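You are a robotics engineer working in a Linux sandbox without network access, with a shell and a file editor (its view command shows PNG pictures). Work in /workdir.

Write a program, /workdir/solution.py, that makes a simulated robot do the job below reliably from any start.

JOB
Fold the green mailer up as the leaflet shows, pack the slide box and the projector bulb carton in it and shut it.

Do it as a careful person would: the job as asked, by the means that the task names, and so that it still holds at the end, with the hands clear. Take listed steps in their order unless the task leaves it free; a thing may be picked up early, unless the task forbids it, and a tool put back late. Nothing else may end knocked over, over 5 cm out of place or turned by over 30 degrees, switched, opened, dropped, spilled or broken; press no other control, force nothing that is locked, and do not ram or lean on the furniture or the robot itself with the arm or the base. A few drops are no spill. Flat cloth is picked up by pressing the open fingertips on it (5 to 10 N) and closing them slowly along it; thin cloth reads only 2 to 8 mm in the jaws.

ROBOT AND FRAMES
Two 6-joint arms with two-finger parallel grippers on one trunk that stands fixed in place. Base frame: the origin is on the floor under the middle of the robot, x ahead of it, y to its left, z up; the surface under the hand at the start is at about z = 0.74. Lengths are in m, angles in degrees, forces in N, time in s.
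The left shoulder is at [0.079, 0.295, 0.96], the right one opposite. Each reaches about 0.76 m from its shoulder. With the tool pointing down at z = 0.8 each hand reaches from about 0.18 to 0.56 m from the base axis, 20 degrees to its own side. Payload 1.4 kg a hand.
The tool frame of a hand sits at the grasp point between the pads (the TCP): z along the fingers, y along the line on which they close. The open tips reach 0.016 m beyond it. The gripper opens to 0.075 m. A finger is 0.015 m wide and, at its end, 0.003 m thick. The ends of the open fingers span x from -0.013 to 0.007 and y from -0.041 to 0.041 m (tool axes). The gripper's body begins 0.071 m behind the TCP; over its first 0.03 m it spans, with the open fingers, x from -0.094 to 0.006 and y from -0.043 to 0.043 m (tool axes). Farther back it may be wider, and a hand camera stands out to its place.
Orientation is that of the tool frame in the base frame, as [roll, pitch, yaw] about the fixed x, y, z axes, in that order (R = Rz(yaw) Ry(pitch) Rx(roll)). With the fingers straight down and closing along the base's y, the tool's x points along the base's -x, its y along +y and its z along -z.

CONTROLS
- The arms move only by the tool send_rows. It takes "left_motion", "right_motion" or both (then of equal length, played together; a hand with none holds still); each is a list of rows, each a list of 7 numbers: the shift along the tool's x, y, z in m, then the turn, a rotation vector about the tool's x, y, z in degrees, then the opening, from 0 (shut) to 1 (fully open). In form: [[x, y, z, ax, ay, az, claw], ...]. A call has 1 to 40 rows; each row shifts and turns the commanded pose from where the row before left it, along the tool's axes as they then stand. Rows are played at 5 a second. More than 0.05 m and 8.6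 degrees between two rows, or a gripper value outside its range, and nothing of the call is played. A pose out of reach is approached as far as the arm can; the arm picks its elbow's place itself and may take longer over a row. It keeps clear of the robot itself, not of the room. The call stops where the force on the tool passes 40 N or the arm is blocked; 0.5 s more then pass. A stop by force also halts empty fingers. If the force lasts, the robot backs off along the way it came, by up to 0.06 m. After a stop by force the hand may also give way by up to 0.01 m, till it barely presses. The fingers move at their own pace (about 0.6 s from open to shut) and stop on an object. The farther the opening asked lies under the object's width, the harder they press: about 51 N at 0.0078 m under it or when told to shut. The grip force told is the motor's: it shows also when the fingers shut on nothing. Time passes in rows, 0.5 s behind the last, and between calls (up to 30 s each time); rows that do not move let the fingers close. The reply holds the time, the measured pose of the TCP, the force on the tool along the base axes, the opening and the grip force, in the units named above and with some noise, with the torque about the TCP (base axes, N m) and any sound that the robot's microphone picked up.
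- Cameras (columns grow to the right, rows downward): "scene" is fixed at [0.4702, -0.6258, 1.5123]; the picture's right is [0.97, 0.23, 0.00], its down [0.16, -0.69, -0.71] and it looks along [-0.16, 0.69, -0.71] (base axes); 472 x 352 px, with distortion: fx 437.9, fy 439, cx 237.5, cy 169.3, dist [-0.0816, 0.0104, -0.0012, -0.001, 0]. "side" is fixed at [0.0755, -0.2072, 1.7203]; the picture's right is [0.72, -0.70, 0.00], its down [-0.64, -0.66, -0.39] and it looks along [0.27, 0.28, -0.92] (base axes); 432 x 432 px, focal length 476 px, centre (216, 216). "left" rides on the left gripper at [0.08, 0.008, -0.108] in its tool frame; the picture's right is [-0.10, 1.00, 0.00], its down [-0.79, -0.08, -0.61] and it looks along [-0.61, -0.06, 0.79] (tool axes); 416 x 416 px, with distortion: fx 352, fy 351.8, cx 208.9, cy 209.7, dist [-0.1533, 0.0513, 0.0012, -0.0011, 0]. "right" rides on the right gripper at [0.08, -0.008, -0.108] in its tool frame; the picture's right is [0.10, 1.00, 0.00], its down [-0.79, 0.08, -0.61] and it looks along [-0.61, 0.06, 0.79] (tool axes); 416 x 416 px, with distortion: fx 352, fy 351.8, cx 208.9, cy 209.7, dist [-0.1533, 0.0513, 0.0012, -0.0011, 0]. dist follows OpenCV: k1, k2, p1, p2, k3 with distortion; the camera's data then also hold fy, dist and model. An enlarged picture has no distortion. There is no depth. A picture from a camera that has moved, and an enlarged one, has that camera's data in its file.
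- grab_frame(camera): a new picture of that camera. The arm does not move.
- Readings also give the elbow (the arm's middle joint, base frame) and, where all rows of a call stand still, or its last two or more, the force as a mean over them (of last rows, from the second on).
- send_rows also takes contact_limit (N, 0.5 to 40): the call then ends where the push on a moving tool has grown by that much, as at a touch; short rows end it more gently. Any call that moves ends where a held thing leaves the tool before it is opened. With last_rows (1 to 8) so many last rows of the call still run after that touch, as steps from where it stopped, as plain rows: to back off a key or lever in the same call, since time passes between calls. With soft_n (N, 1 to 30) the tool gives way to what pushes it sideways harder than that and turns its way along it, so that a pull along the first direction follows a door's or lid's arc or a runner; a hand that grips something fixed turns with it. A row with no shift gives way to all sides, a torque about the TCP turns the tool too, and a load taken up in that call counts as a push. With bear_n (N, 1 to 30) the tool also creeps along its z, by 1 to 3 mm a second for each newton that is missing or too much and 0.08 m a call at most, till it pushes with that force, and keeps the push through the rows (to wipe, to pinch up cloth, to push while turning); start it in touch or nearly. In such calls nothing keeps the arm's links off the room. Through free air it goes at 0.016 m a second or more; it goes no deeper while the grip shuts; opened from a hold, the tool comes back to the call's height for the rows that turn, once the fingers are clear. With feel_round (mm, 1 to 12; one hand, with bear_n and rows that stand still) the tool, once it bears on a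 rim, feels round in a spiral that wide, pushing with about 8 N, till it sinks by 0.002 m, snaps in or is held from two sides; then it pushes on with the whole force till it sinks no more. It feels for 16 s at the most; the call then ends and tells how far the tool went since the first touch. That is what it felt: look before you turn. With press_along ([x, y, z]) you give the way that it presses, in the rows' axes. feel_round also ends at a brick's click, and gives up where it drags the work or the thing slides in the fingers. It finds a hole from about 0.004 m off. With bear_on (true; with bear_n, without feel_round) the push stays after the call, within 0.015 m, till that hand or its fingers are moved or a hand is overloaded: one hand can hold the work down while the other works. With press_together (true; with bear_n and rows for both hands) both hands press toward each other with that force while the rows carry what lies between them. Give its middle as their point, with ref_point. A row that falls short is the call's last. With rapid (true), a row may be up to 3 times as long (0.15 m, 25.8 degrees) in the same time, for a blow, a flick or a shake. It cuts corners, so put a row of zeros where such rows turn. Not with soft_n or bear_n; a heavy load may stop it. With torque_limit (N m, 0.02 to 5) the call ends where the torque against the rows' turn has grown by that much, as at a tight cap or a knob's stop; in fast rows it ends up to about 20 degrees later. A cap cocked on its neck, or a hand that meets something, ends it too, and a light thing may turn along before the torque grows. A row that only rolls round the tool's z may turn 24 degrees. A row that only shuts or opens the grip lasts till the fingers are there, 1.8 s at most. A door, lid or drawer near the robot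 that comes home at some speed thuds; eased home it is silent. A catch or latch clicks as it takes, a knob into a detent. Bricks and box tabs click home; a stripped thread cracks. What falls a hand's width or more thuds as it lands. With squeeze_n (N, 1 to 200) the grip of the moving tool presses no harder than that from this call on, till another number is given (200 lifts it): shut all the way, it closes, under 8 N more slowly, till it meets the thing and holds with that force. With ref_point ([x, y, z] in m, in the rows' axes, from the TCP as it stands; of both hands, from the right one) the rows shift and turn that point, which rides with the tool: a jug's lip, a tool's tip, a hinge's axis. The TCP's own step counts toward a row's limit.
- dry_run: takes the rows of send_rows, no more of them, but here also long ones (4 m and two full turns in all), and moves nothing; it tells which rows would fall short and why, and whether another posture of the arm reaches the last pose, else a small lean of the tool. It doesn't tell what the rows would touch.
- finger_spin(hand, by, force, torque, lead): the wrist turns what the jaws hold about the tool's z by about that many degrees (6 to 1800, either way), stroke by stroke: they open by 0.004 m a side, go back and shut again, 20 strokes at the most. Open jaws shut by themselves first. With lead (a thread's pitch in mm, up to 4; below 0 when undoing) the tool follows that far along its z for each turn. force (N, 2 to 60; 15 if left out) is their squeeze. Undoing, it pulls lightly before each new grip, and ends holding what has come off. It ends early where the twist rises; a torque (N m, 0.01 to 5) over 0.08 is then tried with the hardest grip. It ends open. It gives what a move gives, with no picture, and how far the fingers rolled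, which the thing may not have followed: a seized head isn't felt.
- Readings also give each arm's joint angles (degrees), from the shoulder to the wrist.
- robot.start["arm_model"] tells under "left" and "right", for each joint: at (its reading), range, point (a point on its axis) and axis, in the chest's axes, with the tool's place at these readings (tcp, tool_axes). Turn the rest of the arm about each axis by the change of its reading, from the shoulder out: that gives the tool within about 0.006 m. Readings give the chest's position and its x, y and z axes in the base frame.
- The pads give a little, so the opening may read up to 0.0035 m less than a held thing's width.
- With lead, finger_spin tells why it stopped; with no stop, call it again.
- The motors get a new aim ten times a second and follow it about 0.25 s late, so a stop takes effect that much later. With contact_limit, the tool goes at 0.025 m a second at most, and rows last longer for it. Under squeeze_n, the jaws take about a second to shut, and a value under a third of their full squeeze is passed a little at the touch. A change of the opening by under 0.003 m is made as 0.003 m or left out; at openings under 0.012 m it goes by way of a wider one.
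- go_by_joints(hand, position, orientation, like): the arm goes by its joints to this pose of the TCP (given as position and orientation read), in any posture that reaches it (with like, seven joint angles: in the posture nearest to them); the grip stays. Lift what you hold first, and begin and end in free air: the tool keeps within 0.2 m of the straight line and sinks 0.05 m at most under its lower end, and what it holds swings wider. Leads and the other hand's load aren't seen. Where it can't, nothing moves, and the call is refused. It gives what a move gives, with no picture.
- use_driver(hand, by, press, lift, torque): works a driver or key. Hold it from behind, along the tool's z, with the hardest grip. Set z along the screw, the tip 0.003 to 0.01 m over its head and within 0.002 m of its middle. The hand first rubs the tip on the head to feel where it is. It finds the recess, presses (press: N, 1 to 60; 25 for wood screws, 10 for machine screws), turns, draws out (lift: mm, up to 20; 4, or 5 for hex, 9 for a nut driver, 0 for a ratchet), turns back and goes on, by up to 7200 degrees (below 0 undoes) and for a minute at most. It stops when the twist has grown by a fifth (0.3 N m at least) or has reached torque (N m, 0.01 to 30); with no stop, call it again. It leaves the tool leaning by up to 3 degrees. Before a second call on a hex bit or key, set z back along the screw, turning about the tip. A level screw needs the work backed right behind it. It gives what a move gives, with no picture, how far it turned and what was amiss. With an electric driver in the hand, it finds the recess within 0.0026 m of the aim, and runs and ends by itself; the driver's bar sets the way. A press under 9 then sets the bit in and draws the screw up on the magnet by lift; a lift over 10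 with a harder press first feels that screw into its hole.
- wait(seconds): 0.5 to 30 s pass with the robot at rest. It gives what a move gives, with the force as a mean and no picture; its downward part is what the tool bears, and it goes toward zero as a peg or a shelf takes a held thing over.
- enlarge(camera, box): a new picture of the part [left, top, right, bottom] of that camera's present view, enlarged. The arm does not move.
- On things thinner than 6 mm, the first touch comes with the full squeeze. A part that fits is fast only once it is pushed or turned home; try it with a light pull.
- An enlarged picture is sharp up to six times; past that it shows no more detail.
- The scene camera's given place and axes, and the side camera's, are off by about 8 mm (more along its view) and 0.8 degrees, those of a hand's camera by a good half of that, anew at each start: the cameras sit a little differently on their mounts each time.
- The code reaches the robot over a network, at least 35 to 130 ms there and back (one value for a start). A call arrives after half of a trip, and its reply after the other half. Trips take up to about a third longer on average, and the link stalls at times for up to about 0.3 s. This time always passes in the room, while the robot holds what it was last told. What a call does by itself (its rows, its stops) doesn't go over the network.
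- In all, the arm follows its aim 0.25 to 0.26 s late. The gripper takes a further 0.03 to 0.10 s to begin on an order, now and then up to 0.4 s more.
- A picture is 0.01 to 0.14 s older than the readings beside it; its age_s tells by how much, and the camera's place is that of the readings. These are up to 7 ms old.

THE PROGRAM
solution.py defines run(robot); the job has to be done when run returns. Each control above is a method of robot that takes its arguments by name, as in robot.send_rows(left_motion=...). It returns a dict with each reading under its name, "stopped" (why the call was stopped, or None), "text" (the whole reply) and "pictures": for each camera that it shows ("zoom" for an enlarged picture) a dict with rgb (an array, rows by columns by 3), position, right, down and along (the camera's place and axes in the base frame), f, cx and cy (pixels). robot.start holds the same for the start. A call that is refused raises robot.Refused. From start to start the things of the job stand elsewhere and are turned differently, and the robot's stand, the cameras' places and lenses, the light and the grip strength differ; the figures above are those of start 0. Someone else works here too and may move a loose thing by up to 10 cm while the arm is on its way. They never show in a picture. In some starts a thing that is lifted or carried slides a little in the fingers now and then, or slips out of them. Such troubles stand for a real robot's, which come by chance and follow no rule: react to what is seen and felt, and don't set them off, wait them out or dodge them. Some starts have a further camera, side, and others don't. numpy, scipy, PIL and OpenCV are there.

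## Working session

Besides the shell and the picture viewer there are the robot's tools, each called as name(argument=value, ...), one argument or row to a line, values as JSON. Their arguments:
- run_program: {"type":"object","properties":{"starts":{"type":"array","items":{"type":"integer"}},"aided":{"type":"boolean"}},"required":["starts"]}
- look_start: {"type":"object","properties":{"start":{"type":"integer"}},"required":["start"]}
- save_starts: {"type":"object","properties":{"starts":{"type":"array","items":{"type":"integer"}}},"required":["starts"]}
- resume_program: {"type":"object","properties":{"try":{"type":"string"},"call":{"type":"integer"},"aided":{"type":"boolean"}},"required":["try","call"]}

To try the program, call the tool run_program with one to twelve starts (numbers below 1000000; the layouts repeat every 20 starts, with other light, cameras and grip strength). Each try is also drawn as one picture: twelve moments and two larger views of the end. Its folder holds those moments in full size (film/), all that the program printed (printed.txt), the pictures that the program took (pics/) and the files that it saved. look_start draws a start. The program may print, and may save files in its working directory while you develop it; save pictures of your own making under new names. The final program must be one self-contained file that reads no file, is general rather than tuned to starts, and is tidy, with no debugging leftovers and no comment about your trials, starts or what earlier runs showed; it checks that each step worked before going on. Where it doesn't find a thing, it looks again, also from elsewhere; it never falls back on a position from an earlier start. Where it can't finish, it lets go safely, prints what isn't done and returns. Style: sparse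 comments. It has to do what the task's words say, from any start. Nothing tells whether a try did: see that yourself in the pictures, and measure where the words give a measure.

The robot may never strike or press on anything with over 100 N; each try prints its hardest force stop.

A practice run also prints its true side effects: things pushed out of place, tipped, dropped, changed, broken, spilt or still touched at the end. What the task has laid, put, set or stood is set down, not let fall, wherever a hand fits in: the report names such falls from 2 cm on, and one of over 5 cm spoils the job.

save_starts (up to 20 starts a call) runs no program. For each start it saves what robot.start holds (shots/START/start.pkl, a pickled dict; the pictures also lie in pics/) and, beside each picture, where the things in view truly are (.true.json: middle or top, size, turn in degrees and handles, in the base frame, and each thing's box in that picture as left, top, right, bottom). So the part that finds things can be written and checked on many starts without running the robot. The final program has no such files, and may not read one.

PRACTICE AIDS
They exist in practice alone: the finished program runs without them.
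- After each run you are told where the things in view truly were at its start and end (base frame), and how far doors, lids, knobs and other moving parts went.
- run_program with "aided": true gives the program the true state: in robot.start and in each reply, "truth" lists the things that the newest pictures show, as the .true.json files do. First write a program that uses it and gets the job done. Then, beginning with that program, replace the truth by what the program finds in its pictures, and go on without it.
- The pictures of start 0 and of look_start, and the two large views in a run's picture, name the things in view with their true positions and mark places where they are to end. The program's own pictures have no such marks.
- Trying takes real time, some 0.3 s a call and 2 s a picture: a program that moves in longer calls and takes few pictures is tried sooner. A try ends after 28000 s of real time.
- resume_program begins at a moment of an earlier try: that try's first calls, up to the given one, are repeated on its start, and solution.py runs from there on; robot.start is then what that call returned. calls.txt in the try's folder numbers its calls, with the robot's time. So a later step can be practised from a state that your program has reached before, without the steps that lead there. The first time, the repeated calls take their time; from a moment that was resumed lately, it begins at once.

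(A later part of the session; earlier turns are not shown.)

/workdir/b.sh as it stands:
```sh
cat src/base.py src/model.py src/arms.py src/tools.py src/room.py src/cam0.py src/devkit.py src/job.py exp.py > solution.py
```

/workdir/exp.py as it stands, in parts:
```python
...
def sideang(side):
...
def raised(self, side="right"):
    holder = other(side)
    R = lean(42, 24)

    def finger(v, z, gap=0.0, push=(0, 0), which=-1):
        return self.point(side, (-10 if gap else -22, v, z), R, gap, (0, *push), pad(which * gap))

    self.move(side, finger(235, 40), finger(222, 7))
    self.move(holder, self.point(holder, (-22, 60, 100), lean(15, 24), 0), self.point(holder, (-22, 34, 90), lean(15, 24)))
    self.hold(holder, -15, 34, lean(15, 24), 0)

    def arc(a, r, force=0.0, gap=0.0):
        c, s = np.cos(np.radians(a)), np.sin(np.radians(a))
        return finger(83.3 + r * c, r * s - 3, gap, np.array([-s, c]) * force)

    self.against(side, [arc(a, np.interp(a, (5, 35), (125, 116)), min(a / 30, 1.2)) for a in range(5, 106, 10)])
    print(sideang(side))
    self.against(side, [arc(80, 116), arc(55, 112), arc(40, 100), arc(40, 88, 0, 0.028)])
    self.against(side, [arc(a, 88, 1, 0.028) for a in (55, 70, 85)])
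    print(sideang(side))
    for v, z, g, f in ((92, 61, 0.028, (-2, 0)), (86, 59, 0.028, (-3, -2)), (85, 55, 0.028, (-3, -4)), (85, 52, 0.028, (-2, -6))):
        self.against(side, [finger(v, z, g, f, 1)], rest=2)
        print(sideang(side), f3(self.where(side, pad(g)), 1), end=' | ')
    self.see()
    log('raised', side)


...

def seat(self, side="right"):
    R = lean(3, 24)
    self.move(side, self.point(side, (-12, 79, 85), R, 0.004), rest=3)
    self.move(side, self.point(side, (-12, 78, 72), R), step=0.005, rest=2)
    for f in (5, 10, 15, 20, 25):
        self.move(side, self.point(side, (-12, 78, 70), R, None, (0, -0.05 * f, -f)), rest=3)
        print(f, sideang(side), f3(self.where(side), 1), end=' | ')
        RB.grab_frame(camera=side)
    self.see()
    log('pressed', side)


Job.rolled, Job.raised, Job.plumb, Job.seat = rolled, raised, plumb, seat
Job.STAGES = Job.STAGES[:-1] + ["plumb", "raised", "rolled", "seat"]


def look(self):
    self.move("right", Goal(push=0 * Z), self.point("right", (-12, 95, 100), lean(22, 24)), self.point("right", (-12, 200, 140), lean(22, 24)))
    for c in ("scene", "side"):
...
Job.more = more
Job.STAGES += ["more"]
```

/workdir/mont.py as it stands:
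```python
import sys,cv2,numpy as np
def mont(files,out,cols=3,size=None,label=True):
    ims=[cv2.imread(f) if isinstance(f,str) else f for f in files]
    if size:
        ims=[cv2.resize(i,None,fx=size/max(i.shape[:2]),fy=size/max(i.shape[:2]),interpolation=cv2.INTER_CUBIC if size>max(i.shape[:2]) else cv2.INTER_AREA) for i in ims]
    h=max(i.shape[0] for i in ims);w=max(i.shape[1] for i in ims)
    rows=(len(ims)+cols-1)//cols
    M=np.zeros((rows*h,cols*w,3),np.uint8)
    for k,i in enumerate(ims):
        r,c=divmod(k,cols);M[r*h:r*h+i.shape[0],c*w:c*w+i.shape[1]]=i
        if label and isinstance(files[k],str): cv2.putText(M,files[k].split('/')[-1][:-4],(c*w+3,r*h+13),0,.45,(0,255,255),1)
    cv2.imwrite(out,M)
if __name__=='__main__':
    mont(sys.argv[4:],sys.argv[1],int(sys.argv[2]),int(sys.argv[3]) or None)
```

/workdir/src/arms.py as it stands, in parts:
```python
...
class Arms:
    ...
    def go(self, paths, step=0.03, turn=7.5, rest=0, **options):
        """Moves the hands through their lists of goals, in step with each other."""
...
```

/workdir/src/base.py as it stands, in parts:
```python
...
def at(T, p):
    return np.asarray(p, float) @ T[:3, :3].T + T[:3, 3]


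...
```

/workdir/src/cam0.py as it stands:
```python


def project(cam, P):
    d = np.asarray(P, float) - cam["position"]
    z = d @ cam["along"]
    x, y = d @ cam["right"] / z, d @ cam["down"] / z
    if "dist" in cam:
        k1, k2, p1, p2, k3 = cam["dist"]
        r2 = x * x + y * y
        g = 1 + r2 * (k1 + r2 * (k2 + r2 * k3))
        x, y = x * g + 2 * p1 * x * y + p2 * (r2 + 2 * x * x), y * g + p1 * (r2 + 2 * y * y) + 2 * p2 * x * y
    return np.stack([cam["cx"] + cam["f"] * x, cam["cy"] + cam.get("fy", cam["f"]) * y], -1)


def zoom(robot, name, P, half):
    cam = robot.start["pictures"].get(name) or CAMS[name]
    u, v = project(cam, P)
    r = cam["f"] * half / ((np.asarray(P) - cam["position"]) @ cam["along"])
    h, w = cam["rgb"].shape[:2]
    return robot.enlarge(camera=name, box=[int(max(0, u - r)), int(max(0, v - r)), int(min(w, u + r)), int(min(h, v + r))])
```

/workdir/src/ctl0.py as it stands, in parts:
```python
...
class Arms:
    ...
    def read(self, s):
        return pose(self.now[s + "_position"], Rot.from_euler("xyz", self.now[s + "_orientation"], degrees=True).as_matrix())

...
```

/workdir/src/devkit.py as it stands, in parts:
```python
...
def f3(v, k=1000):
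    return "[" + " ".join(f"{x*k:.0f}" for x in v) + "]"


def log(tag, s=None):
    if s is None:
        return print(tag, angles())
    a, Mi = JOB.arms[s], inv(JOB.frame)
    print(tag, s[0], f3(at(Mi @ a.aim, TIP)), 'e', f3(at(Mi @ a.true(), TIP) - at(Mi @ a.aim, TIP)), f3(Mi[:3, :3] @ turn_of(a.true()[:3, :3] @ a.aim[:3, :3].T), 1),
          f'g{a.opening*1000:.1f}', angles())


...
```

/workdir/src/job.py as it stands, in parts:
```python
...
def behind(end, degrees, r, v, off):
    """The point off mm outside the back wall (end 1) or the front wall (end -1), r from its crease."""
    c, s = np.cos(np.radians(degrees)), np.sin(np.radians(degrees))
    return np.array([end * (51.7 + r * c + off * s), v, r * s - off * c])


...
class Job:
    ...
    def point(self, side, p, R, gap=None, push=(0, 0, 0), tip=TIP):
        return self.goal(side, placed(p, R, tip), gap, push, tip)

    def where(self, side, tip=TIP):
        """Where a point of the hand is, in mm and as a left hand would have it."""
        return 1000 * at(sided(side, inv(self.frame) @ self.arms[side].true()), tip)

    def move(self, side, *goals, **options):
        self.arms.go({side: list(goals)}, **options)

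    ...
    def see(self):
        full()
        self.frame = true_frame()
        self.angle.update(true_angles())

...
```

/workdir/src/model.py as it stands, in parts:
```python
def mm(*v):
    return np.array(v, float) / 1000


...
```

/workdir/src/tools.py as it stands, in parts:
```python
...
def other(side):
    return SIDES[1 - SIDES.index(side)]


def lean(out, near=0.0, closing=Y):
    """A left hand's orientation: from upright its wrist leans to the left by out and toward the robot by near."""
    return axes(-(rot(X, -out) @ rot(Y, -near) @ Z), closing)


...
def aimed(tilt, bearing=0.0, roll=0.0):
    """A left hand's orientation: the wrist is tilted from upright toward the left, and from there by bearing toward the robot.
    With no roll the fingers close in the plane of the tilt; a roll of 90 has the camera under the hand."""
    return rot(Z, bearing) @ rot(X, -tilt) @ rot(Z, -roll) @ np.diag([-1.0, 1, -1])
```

resume_program(
  try="087_start18",
  call=306,
  aided=true,
)

```text
start 18: the program ran to its end; ended at 439 s after 2 calls; force stops 0; side effects: ml box is still touched; ml box right roll is still touched; ml box right inner is still touched; picture: runs/088_start18/film.png
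truly, at the start (base frame, m): green mailer middle [0.336, -0.103, 0.741], turned -91.0 degrees; slide box middle [0.49, 0.253, 0.749], turned -8.0 degrees; green mailer inside top [0.34, -0.103, 0.743], turned -91.0 degrees; projector bulb carton middle [0.543, -0.367, 0.749], turned -74.0 degrees; pump strainer middle [0.375, 0.65, 0.904], turned -90.0 degrees; pump housing middle [0.384, 0.642, 0.869], turned -90.0 degrees; pump gasket middle [0.375, 0.65, 0.841], turned -90.0 degrees; scrap tray middle [0.45, 0.415, 0.754], turned -90.0 degrees; worn impeller middle [0.27, 0.46, 0.753], turned -90.0 degrees; pump motor middle [0.375, 0.65, 0.828], turned -90.0 degrees; knurled panel nut middle [0.26, -0.551, 0.755], turned -90.0 degrees; knurled panel nut middle [0.26, -0.609, 0.755], turned -90.0 degrees; cartridge fuse middle [0.321, -0.58, 0.761], turned -90.0 degrees; cartridge fuse middle [0.369, -0.58, 0.761], turned -90.0 degrees; fuse parts board middle [0.35, -0.58, 0.752], turned -90.0 degrees; main plug middle [0.44, -0.58, 0.772], turned -90.0 degrees
truly, at the end (base frame, m): green mailer middle [0.404, -0.034, 0.741], turned -94.0 degrees; slide box middle [0.461, 0.286, 0.749], turned -1.0 degrees; green mailer inside top [0.408, -0.035, 0.743], turned -94.0 degrees; projector bulb carton middle [0.543, -0.367, 0.749], turned -74.0 degrees; green mailer right wall top middle [0.398, -0.114, 0.808], turned to 69.5 degrees (shut 90.0, open 0.0); green mailer right inner wall middle [0.399, -0.11, 0.777], turned to 109.3 degrees (shut 90.0, open 0.0); green mailer right outer wall middle [0.398, -0.117, 0.774], turned to 89.9 degrees (shut 90.0, open 0.0); green mailer right front ear middle [0.366, -0.112, 0.775], turned to 89.7 degrees (shut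 90.0, open 0.0); green mailer front wall middle [0.349, -0.031, 0.773], turned to 84.0 degrees (shut 90.0, open 0.0); green mailer right lid wing middle [0.467, -0.135, 0.855], turned to 0.1 degrees (shut 90.0, open 0.0); green mailer back wall middle [0.46, -0.038, 0.774], turned to 80.8 degrees (shut 90.0, open 0.0); green mailer lid middle [0.474, -0.039, 0.855], turned to -0.6 degrees (shut 90.0, open 0.0); green mailer left front ear middle [0.377, 0.047, 0.775], turned to 90.3 degrees (shut 90.0, open 0.0); green mailer left back ear middle [0.443, 0.044, 0.776], turned to 88.5 degrees (shut 90.0, open 0.0); green mailer tuck flap middle [0.487, -0.04, 0.932], turned to 0.0 degrees (shut 90.0, open 0.0); green mailer left outer wall middle [0.412, 0.081, 0.742], turned to 0.3 degrees (shut 90.0, open 0.0)
truly, parts that move: green mailer right inner wall turns from 90 (shut) to 0 (open) degrees: 110 at the start, 109.3 to 110 on the way, 109.3 at the end; green mailer right outer wall turns from 90 (shut) to 0 (open) degrees: 89.9 at the start, 89.9 to 90 on the way, 89.9 at the end; green mailer right front ear turns from 90 (shut) to 0 (open) degrees: 89.8 at the start, 89.7 to 89.8 on the way, 89.7 at the end; green mailer right wall top turns from 90 (shut) to 0 (open) degrees: 68.8 at the start, 68.8 to 69.5 on the way, 69.5 at the end; green mailer front wall turns from 90 (shut) to 0 (open) degrees: 84 at the start, 84 to 84 on the way, 84 at the end; green mailer right lid wing turns from 90 (shut) to 0 (open) degrees: 0.1 at the start, 0.1 to 0.1 on the way, 0.1 at the end; green mailer back wall turns from 90 (shut) to 0 (open) degrees: 80.1 at the start, 80.1 to 80.8 on the way, 80.8 at the end; green mailer lid turns from 90 (shut) to 0 (open) degrees: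 -0.7 at the start, -0.7 to -0.6 on the way, -0.6 at the end
STOP left hand out of reach, approached as far as the arm can: row 1 (row 1: the arm would meet the other arm; short by 0.023 m and 3.0 degrees)
TROUBLE a move ended early: left hand out of reach, approached as far as the arm can: row 1 (row 1: the arm would meet the other arm; short by 0.023 m and 3.0 degrees)
end ba=81 fr=84 Lbaea=88 Lfrea=90 Rfrea=90 Rin=109 Rou=90 Rto=70 | [0.404, -0.034, 0.741] y-4 t0
```

```bash
cd /workdir && python3 - <<'E'
s=open('exp.py').read()
i=s.index('def seat('); j=s.index('Job.rolled, Job.raised')
s=s[:i]+'''def seat(self, side="right"):
    sweeper = other(side)
    R = lean(10, 24)
    self.move(side, self.point(side, (-12, 77, 85), R, 0.0), rest=5)
    self.move(side, self.point(side, (-12, 77, 72), R), step=0.005, rest=2)
    self.move(side, self.point(side, (-12, 77, 70), R, None, (0, -1, -12)), rest=2)

    def both(f, b, z=14):
        self.arms.go({sweeper: self.point(sweeper, (-8, -72, z), lean(40, 23), 0, (0, -b, 0)), side: self.point(side, (-12, 77, 70), R, None, (0, -0.6 * b, -f))}, rest=3)
        print(f, b, sideang(side), f3(self.where(side), 1), f3(self.where(sweeper), 1))

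    for f, b in ((12, 2), (9, 5), (9, 8), (8, 11), (16, 11), (24, 11), (24, 4), (30, 2)):
        both(f, b)
    self.see()
    log('pressed', side)


'''+s[j:]
s=s.replace('Job.STAGES += ["more"]','')
open('exp.py','w').write(s)
E
sh b.sh
```

```text
(no output)
```

resume_program(
  try="085_start18",
  call=284,
  aided=true,
)

```text
start 18: the program ran to its end; ended at 435 s after 11 calls; force stops 0; side effects: ml box right roll is still touched; ml box right inner is still touched; picture: runs/089_start18/film.png
truly, at the start (base frame, m): green mailer middle [0.336, -0.103, 0.741], turned -91.0 degrees; slide box middle [0.49, 0.253, 0.749], turned -8.0 degrees; green mailer inside top [0.34, -0.103, 0.743], turned -91.0 degrees; projector bulb carton middle [0.543, -0.367, 0.749], turned -74.0 degrees; pump strainer middle [0.375, 0.65, 0.904], turned -90.0 degrees; pump housing middle [0.384, 0.642, 0.869], turned -90.0 degrees; pump gasket middle [0.375, 0.65, 0.841], turned -90.0 degrees; scrap tray middle [0.45, 0.415, 0.754], turned -90.0 degrees; worn impeller middle [0.27, 0.46, 0.753], turned -90.0 degrees; pump motor middle [0.375, 0.65, 0.828], turned -90.0 degrees; knurled panel nut middle [0.26, -0.551, 0.755], turned -90.0 degrees; knurled panel nut middle [0.26, -0.609, 0.755], turned -90.0 degrees; cartridge fuse middle [0.321, -0.58, 0.761], turned -90.0 degrees; cartridge fuse middle [0.369, -0.58, 0.761], turned -90.0 degrees; fuse parts board middle [0.35, -0.58, 0.752], turned -90.0 degrees; main plug middle [0.44, -0.58, 0.772], turned -90.0 degrees
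truly, at the end (base frame, m): green mailer middle [0.404, -0.034, 0.741], turned -94.0 degrees; slide box middle [0.461, 0.286, 0.749], turned -1.0 degrees; green mailer inside top [0.408, -0.035, 0.743], turned -94.0 degrees; projector bulb carton middle [0.543, -0.367, 0.749], turned -74.0 degrees; green mailer right inner wall middle [0.399, -0.111, 0.777], turned to 112.0 degrees (shut 90.0, open 0.0); green mailer right outer wall middle [0.398, -0.117, 0.774], turned to 90.3 degrees (shut 90.0, open 0.0); green mailer right wall top middle [0.399, -0.114, 0.808], turned to 67.9 degrees (shut 90.0, open 0.0); green mailer right front ear middle [0.366, -0.112, 0.775], turned to 89.8 degrees (shut 90.0, open 0.0); green mailer front wall middle [0.349, -0.031, 0.773], turned to 84.0 degrees (shut 90.0, open 0.0); green mailer right lid wing middle [0.468, -0.135, 0.855], turned to 0.1 degrees (shut 90.0, open 0.0); green mailer back wall middle [0.46, -0.038, 0.774], turned to 80.8 degrees (shut 90.0, open 0.0); green mailer lid middle [0.474, -0.039, 0.855], turned to -0.6 degrees (shut 90.0, open 0.0); green mailer left front ear middle [0.377, 0.047, 0.775], turned to 90.3 degrees (shut 90.0, open 0.0); green mailer left back ear middle [0.443, 0.044, 0.776], turned to 88.5 degrees (shut 90.0, open 0.0); green mailer tuck flap middle [0.488, -0.04, 0.932], turned to 0.0 degrees (shut 90.0, open 0.0); green mailer left outer wall middle [0.412, 0.081, 0.742], turned to 0.3 degrees (shut 90.0, open 0.0)
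truly, parts that move: green mailer right inner wall turns from 90 (shut) to 0 (open) degrees: 110 at the start, 110 to 112 on the way, 112 at the end; green mailer right outer wall turns from 90 (shut) to 0 (open) degrees: 89.9 at the start, 89.9 to 90.3 on the way, 90.3 at the end; green mailer right front ear turns from 90 (shut) to 0 (open) degrees: 89.8 at the start, 89.6 to 89.8 on the way, 89.8 at the end; green mailer right wall top turns from 90 (shut) to 0 (open) degrees: 68.8 at the start, 67.9 to 68.8 on the way, 67.9 at the end; green mailer front wall turns from 90 (shut) to 0 (open) degrees: 84 at the start, 84 to 84 on the way, 84 at the end; green mailer right lid wing turns from 90 (shut) to 0 (open) degrees: 0.1 at the start, 0.1 to 0.1 on the way, 0.1 at the end; green mailer back wall turns from 90 (shut) to 0 (open) degrees: 80.1 at the start, 80.1 to 80.8 on the way, 80.8 at the end; green mailer lid turns from 90 (shut) to 0 (open) degrees: -0.7 at the start, -0.7 to -0.6 on the way, -0.6 at the end
12 2 90.0 68.8 110.2 [-12 76 69] [-12 -72 12]
9 5 90.1 68.0 112.0 [-14 76 69] [-13 -73 13]
9 8 90.2 67.9 112.0 [-14 75 69] [-15 -74 13]
STOP left hand out of reach, approached as far as the arm can: row 1 (row 1: the arm would meet the other arm; short by 0.012 m and 2.0 degrees)
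TROUBLE a move ended early: left hand out of reach, approached as far as the arm can: row 1 (row 1: the arm would meet the other arm; short by 0.012 m and 2.0 degrees)
end ba=81 fr=84 Lbaea=88 Lfrea=90 Rfrea=90 Rin=112 Rou=90 Rto=68 | [0.404, -0.034, 0.741] y-4 t0
```

```bash
cd /workdir && sed -i 's/((12, 2), (9, 5), (9, 8), (8, 11), (16, 11), (24, 11), (24, 4), (30, 2))/((12, 2), (9, 6), (15, 6), (20, 5), (25, 3), (30, 2))/; s/(0, -0.6 \* b, -f)/(0, -0.2 * b, -f)/' exp.py && sh b.sh
```

```text
(no output)
```

resume_program(
  try="085_start18",
  call=284,
  aided=true,
)

```text
start 18: the program ran to its end; ended at 441 s after 20 calls; force stops 0; side effects: ml box right roll is still touched; ml box right inner is still touched; picture: runs/090_start18/film.png
truly, at the start (base frame, m): green mailer middle [0.336, -0.103, 0.741], turned -91.0 degrees; slide box middle [0.49, 0.253, 0.749], turned -8.0 degrees; green mailer inside top [0.34, -0.103, 0.743], turned -91.0 degrees; projector bulb carton middle [0.543, -0.367, 0.749], turned -74.0 degrees; pump strainer middle [0.375, 0.65, 0.904], turned -90.0 degrees; pump housing middle [0.384, 0.642, 0.869], turned -90.0 degrees; pump gasket middle [0.375, 0.65, 0.841], turned -90.0 degrees; scrap tray middle [0.45, 0.415, 0.754], turned -90.0 degrees; worn impeller middle [0.27, 0.46, 0.753], turned -90.0 degrees; pump motor middle [0.375, 0.65, 0.828], turned -90.0 degrees; knurled panel nut middle [0.26, -0.551, 0.755], turned -90.0 degrees; knurled panel nut middle [0.26, -0.609, 0.755], turned -90.0 degrees; cartridge fuse middle [0.321, -0.58, 0.761], turned -90.0 degrees; cartridge fuse middle [0.369, -0.58, 0.761], turned -90.0 degrees; fuse parts board middle [0.35, -0.58,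 0.752], turned -90.0 degrees; main plug middle [0.44, -0.58, 0.772], turned -90.0 degrees
truly, at the end (base frame, m): green mailer middle [0.404, -0.035, 0.743], turned -94.0 degrees; slide box middle [0.461, 0.286, 0.749], turned -1.0 degrees; green mailer inside top [0.408, -0.035, 0.744], turned -94.0 degrees; projector bulb carton middle [0.543, -0.367, 0.749], turned -74.0 degrees; green mailer right inner wall middle [0.399, -0.112, 0.777], turned to 109.0 degrees (shut 90.0, open 0.0); green mailer right outer wall middle [0.398, -0.118, 0.774], turned to 90.0 degrees (shut 90.0, open 0.0); green mailer right wall top middle [0.398, -0.115, 0.808], turned to 71.1 degrees (shut 90.0, open 0.0); green mailer right front ear middle [0.366, -0.113, 0.775], turned to 89.5 degrees (shut 90.0, open 0.0); green mailer front wall middle [0.349, -0.031, 0.774], turned to 84.0 degrees (shut 90.0, open 0.0); green mailer right lid wing middle [0.467, -0.136, 0.854], turned to 0.1 degrees (shut 90.0, open 0.0); green mailer back wall middle [0.46, -0.039, 0.775], turned to 81.1 degrees (shut 90.0, open 0.0); green mailer lid middle [0.473, -0.041, 0.856], turned to -0.6 degrees (shut 90.0, open 0.0); green mailer left front ear middle [0.377, 0.047, 0.777], turned to 90.3 degrees (shut 90.0, open 0.0); green mailer left back ear middle [0.443, 0.043, 0.778], turned to 88.5 degrees (shut 90.0, open 0.0); green mailer tuck flap middle [0.486, -0.043, 0.934], turned to 0.0 degrees (shut 90.0, open 0.0); green mailer left outer wall middle [0.412, 0.081, 0.744], turned to 0.3 degrees (shut 90.0, open 0.0)
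truly, parts that move: green mailer right inner wall turns from 90 (shut) to 0 (open) degrees: 110 at the start, 109 to 112.2 on the way, 109 at the end; green mailer right outer wall turns from 90 (shut) to 0 (open) degrees: 89.9 at the start, 89.9 to 90 on the way, 90 at the end; green mailer right front ear turns from 90 (shut) to 0 (open) degrees: 89.8 at the start, 89.5 to 89.8 on the way, 89.5 at the end; green mailer right wall top turns from 90 (shut) to 0 (open) degrees: 68.8 at the start, 67.8 to 71.1 on the way, 71.1 at the end; green mailer front wall turns from 90 (shut) to 0 (open) degrees: 84 at the start, 84 to 84 on the way, 84 at the end; green mailer right lid wing turns from 90 (shut) to 0 (open) degrees: 0.1 at the start, 0.1 to 0.1 on the way, 0.1 at the end; green mailer back wall turns from 90 (shut) to 0 (open) degrees: 80.1 at the start, 80.1 to 81.1 on the way, 81.1 at the end; green mailer lid turns from 90 (shut) to 0 (open) degrees: -0.7 at the start, -0.7 to -0.6 on the way, -0.6 at the end
12 2 90.0 67.8 111.6 [-11 77 69] [-12 -73 12]
9 6 90.0 67.8 112.1 [-12 76 69] [-13 -74 12]
15 6 90.0 67.8 112.2 [-11 76 70] [-13 -74 12]
20 5 90.0 68.1 111.8 [-13 77 68] [-13 -74 14]
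25 3 90.0 69.0 111.0 [-13 78 65] [-12 -74 15]
30 2 90.0 70.2 109.8 [-12 78 66] [-11 -74 15]
pressed r [-12 -76 70] e [0 -1 -4] [-1 0 -0] g0.0 ba=81 fr=84 Lbaea=88 Lfrea=90 Rfrea=90 Rin=110 Rou=90 Rto=70 | [0.404, -0.035, 0.743] y-4 t1
== seat done at call 304, t=441
```

```bash
cd /workdir && cat >> exp.py <<'E'


def look2(self):
    def snap(cam, p, r=35):
        c = RB.grab_frame(camera=cam)['pictures'][cam]
        u, v = project(c, at(self.frame, mm(*p)))
        print(u, v)
        if r < u < 416 - r and r < v < 416 - r:
            RB.enlarge(camera=cam, box=[int(u - r), int(v - r), int(u + r), int(v + r)])

    self.move("left", self.point("left", (0, 185, 25), lean(10, 0, X)), rest=2)
    snap('left', (0, 220, 0), 45)
    self.move("left", self.point("left", (0, 185, 100), lean(10, 0, X)), self.point("left", (35, 225, 25), lean(10, 0)), rest=2)
    snap('left', (0, 220, 0), 45)
    self.move("left", self.point("left", (35, 205, 15), lean(50, 0)), rest=2)
    snap('left', (0, 220, 0), 45)


Job.look2 = look2
Job.STAGES = Job.STAGES[:Job.STAGES.index("plumb") + 1] + ["look2"]
E
sh b.sh
```

```text
(no output)
```

resume_program(
  try="071_start18",
  call=240,
  aided=true,
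)

```text
start 18: the program ran to its end; ended at 396 s after 9 calls; force stops 0; side effects: none; picture: runs/091_start18/film.png
truly, at the start (base frame, m): green mailer middle [0.336, -0.103, 0.741], turned -91.0 degrees; slide box middle [0.49, 0.253, 0.749], turned -8.0 degrees; green mailer inside top [0.34, -0.103, 0.743], turned -91.0 degrees; projector bulb carton middle [0.543, -0.367, 0.749], turned -74.0 degrees; pump strainer middle [0.375, 0.65, 0.904], turned -90.0 degrees; pump housing middle [0.384, 0.642, 0.869], turned -90.0 degrees; pump gasket middle [0.375, 0.65, 0.841], turned -90.0 degrees; scrap tray middle [0.45, 0.415, 0.754], turned -90.0 degrees; worn impeller middle [0.27, 0.46, 0.753], turned -90.0 degrees; pump motor middle [0.375, 0.65, 0.828], turned -90.0 degrees; knurled panel nut middle [0.26, -0.551, 0.755], turned -90.0 degrees; knurled panel nut middle [0.26, -0.609, 0.755], turned -90.0 degrees; cartridge fuse middle [0.321, -0.58, 0.761], turned -90.0 degrees; cartridge fuse middle [0.369, -0.58, 0.761], turned -90.0 degrees; fuse parts board middle [0.35, -0.58, 0.752], turned -90.0 degrees; main plug middle [0.44, -0.58, 0.772], turned -90.0 degrees
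truly, at the end (base frame, m): green mailer middle [0.402, -0.028, 0.741], turned -93.0 degrees; slide box middle [0.461, 0.286, 0.749], turned -1.0 degrees; green mailer inside top [0.406, -0.029, 0.743], turned -93.0 degrees; projector bulb carton middle [0.543, -0.367, 0.749], turned -74.0 degrees; green mailer left inner wall middle [0.41, 0.158, 0.743], turned to 0.0 degrees (shut 90.0, open 0.0); green mailer left wall top middle [0.409, 0.123, 0.742], turned to -0.0 degrees (shut 90.0, open 0.0); green mailer left outer wall middle [0.407, 0.088, 0.742], turned to 0.6 degrees (shut 90.0, open 0.0); green mailer right inner wall middle [0.394, -0.213, 0.752], turned to 19.1 degrees (shut 90.0, open 0.0); green mailer right wall top middle [0.395, -0.18, 0.742], turned to -0.2 degrees (shut 90.0, open 0.0); green mailer left back ear middle [0.44, 0.05, 0.776], turned to 88.5 degrees (shut 90.0, open 0.0); green mailer right lid wing middle [0.471, -0.127, 0.854], turned to 0.1 degrees (shut 90.0, open 0.0); green mailer right outer wall middle [0.397, -0.144, 0.742], turned to 0.1 degrees (shut 90.0, open 0.0); green mailer right front ear middle [0.367, -0.104, 0.775], turned to 96.9 degrees (shut 90.0, open 0.0); green mailer left lid wing middle [0.48, 0.064, 0.854], turned to -1.1 degrees (shut 90.0, open 0.0); green mailer left front ear middle [0.374, 0.053, 0.775], turned to 90.3 degrees (shut 90.0, open 0.0); green mailer right back ear middle [0.433, -0.109, 0.776], turned to 92.4 degrees (shut 90.0, open 0.0)
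truly, parts that move: green mailer left front ear turns from 90 (shut) to 0 (open) degrees: 90.3 at the start, 90.3 to 90.3 on the way, 90.3 at the end; green mailer right inner wall turns from 90 (shut) to 0 (open) degrees: 19.1 at the start, 19.1 to 19.1 on the way, 19.1 at the end; green mailer front wall turns from 90 (shut) to 0 (open) degrees: 84.5 at the start, 84.5 to 84.5 on the way, 84.5 at the end; green mailer left back ear turns from 90 (shut) to 0 (open) degrees: 88.5 at the start, 88.5 to 88.5 on the way, 88.5 at the end; green mailer left outer wall turns from 90 (shut) to 0 (open) degrees: 0.6 at the start, 0.6 to 0.6 on the way, 0.6 at the end; green mailer right wall top turns from 90 (shut) to 0 (open) degrees: -0.2 at the start, -0.2 to -0.2 on the way, -0.2 at the end; green mailer left lid wing turns from 90 (shut) to 0 (open) degrees: -1.1 at the start, -1.1 to -1.1 on the way, -1.1 at the end; green mailer right lid wing turns from 90 (shut) to 0 (open) degrees: 0.1 at the start, 0.1 to 0.1 on the way, 0.1 at the end
204.3122185505468 44.23500236914927
233.97165118404212 63.50409312829822
297.93668751591287 78.71151971667067
== look2 done at call 249, t=396
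```

```bash
cd /workdir && d=runs/091_start18/pics; python3 mont.py v/a.png 3 420 $(ls $d/*.png) runs/086_start18/pics/371_zoom.png
```

```text
(no output)
```

View /workdir/v/a.png

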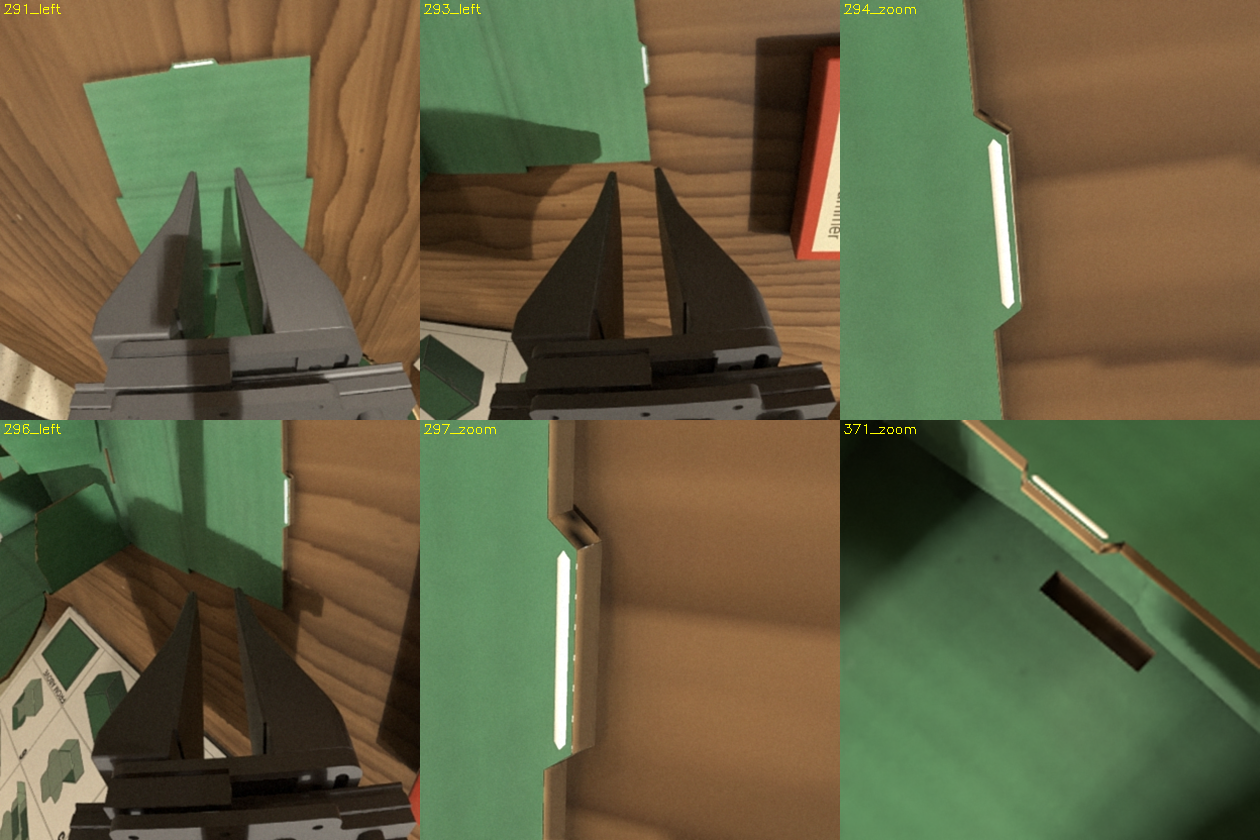

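```bash
cd /workdir && python3 - <<'E'
s=open('exp.py').read()
s=s.replace('Job.STAGES = Job.STAGES[:Job.STAGES.index("plumb") + 1] + ["look2"]\n','')
s=s.replace('''    R = lean(10, 24)
    self.move(side, self.point(side, (-12, 77, 85), R, 0.0), rest=5)''','''    def finger(a, v=66, off=4, f=0):
        return self.point(side, behind(1, a, 48, v, off), aimed(66, -12, 0), 0, (-f, 0, 0))

    self.move(side, self.point(side, (0, 150, 85), lean(42, 24), 0), finger(78, 150, 12), finger(78, 66, 10), step=0.02)
    self.move(side, finger(90, f=2), step=0.004, rest=4)
    self.see()
    log('pushed', side)
    self.move(side, finger(78, 66, 10), finger(78, 150, 12), self.point(side, (0, 150, 95), lean(42, 24), 0), step=0.02)
    self.see()
    log('left', side)
    R = lean(10, 24)
    self.move(side, self.point(side, (-12, 77, 85), R, 0.0), rest=5)''')
s=s.replace('''    def both(f, b, z=14):
        self.arms.go({sweeper: self.point(sweeper, (-8, -72, z), lean(40, 23), 0, (0, -b, 0)), side: self.point(side, (-12, 77, 70), R, None, (0, -0.2 * b, -f))}, rest=3)
        print(f, b, sideang(side), f3(self.where(side), 1), f3(self.where(sweeper), 1))

    for f, b in ((12, 2), (9, 6), (15, 6), (20, 5), (25, 3), (30, 2)):
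        both(f, b)
''','''    print(sideang(side))
    for f in (16, 22):
        self.move(side, self.point(side, (-12, 77, 69), R, None, (0, -1, -f)), rest=2)
        print(f, sideang(side), f3(self.where(side), 1))
''')
open('exp.py','w').write(s)
E
sh b.sh
```

```text
(no output)
```

resume_program(
  try="085_start18",
  call=284,
  aided=true,
)

```text
start 18: the program ran to its end; ended at 445 s after 24 calls; force stops 0; side effects: ml box is still touched; ml box right roll is still touched; ml box right inner is still touched; picture: runs/092_start18/film.png
truly, at the start (base frame, m): green mailer middle [0.336, -0.103, 0.741], turned -91.0 degrees; slide box middle [0.49, 0.253, 0.749], turned -8.0 degrees; green mailer inside top [0.34, -0.103, 0.743], turned -91.0 degrees; projector bulb carton middle [0.543, -0.367, 0.749], turned -74.0 degrees; pump strainer middle [0.375, 0.65, 0.904], turned -90.0 degrees; pump housing middle [0.384, 0.642, 0.869], turned -90.0 degrees; pump gasket middle [0.375, 0.65, 0.841], turned -90.0 degrees; scrap tray middle [0.45, 0.415, 0.754], turned -90.0 degrees; worn impeller middle [0.27, 0.46, 0.753], turned -90.0 degrees; pump motor middle [0.375, 0.65, 0.828], turned -90.0 degrees; knurled panel nut middle [0.26, -0.551, 0.755], turned -90.0 degrees; knurled panel nut middle [0.26, -0.609, 0.755], turned -90.0 degrees; cartridge fuse middle [0.321, -0.58, 0.761], turned -90.0 degrees; cartridge fuse middle [0.369, -0.58, 0.761], turned -90.0 degrees; fuse parts board middle [0.35, -0.58, 0.752], turned -90.0 degrees; main plug middle [0.44, -0.58, 0.772], turned -90.0 degrees
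truly, at the end (base frame, m): green mailer middle [0.403, -0.035, 0.742], turned -94.0 degrees; slide box middle [0.461, 0.286, 0.749], turned -1.0 degrees; green mailer inside top [0.407, -0.035, 0.743], turned -94.0 degrees; projector bulb carton middle [0.543, -0.367, 0.749], turned -74.0 degrees; green mailer right wall top middle [0.397, -0.115, 0.808], turned to 69.4 degrees (shut 90.0, open 0.0); green mailer right inner wall middle [0.398, -0.111, 0.777], turned to 109.4 degrees (shut 90.0, open 0.0); green mailer right outer wall middle [0.397, -0.118, 0.774], turned to 89.9 degrees (shut 90.0, open 0.0); green mailer right front ear middle [0.365, -0.113, 0.775], turned to 89.5 degrees (shut 90.0, open 0.0); green mailer front wall middle [0.348, -0.031, 0.773], turned to 84.0 degrees (shut 90.0, open 0.0); green mailer right lid wing middle [0.464, -0.136, 0.855], turned to 0.1 degrees (shut 90.0, open 0.0); green mailer back wall middle [0.459, -0.039, 0.774], turned to 82.0 degrees (shut 90.0, open 0.0); green mailer lid middle [0.471, -0.04, 0.855], turned to -0.6 degrees (shut 90.0, open 0.0); green mailer left front ear middle [0.377, 0.047, 0.775], turned to 90.3 degrees (shut 90.0, open 0.0); green mailer left back ear middle [0.442, 0.043, 0.775], turned to 88.5 degrees (shut 90.0, open 0.0); green mailer tuck flap middle [0.483, -0.041, 0.933], turned to 0.0 degrees (shut 90.0, open 0.0); green mailer left outer wall middle [0.411, 0.081, 0.742], turned to 0.3 degrees (shut 90.0, open 0.0)
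truly, parts that move: green mailer right inner wall turns from 90 (shut) to 0 (open) degrees: 110 at the start, 109.4 to 110.6 on the way, 109.4 at the end; green mailer right outer wall turns from 90 (shut) to 0 (open) degrees: 89.9 at the start, 89.9 to 89.9 on the way, 89.9 at the end; green mailer right front ear turns from 90 (shut) to 0 (open) degrees: 89.8 at the start, 89.5 to 89.8 on the way, 89.5 at the end; green mailer right wall top turns from 90 (shut) to 0 (open) degrees: 68.8 at the start, 68.1 to 69.4 on the way, 69.4 at the end; green mailer front wall turns from 90 (shut) to 0 (open) degrees: 84 at the start, 84 to 84 on the way, 84 at the end; green mailer right lid wing turns from 90 (shut) to 0 (open) degrees: 0.1 at the start, 0.1 to 0.1 on the way, 0.1 at the end; green mailer back wall turns from 90 (shut) to 0 (open) degrees: 80.1 at the start, 80.1 to 87.5 on the way, 82 at the end; green mailer lid turns from 90 (shut) to 0 (open) degrees: -0.7 at the start, -0.7 to -0.6 on the way, -0.6 at the end
pushed r [57 -65 48] e [4 -2 -3] [-0 -2 0] g0.0 ba=87 fr=84 Lbaea=88 Lfrea=90 Lliwi=-1 Rfrea=90 Rin=111 Rou=90 Rto=68 | [0.403, -0.035, 0.741] y-4 t0
left r [-0 -150 95] e [0 1 0] [-0 -0 0] g0.0 ba=88 fr=84 Lbaea=88 Lfrea=90 Lliwi=-1 Rfrea=90 Rin=111 Rou=90 Rto=68 | [0.403, -0.035, 0.741] y-4 t0
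89.9 69.3 109.5
16 89.9 69.4 109.4 [-11 75 70]
22 89.9 69.4 109.4 [-12 76 68]
pressed r [-12 -77 69] e [-0 1 -1] [0 -0 0] g0.0 ba=82 fr=84 Lbaea=88 Lfrea=90 Rfrea=90 Rin=109 Rou=90 Rto=69 | [0.403, -0.035, 0.742] y-4 t0
== seat done at call 308, t=444
```

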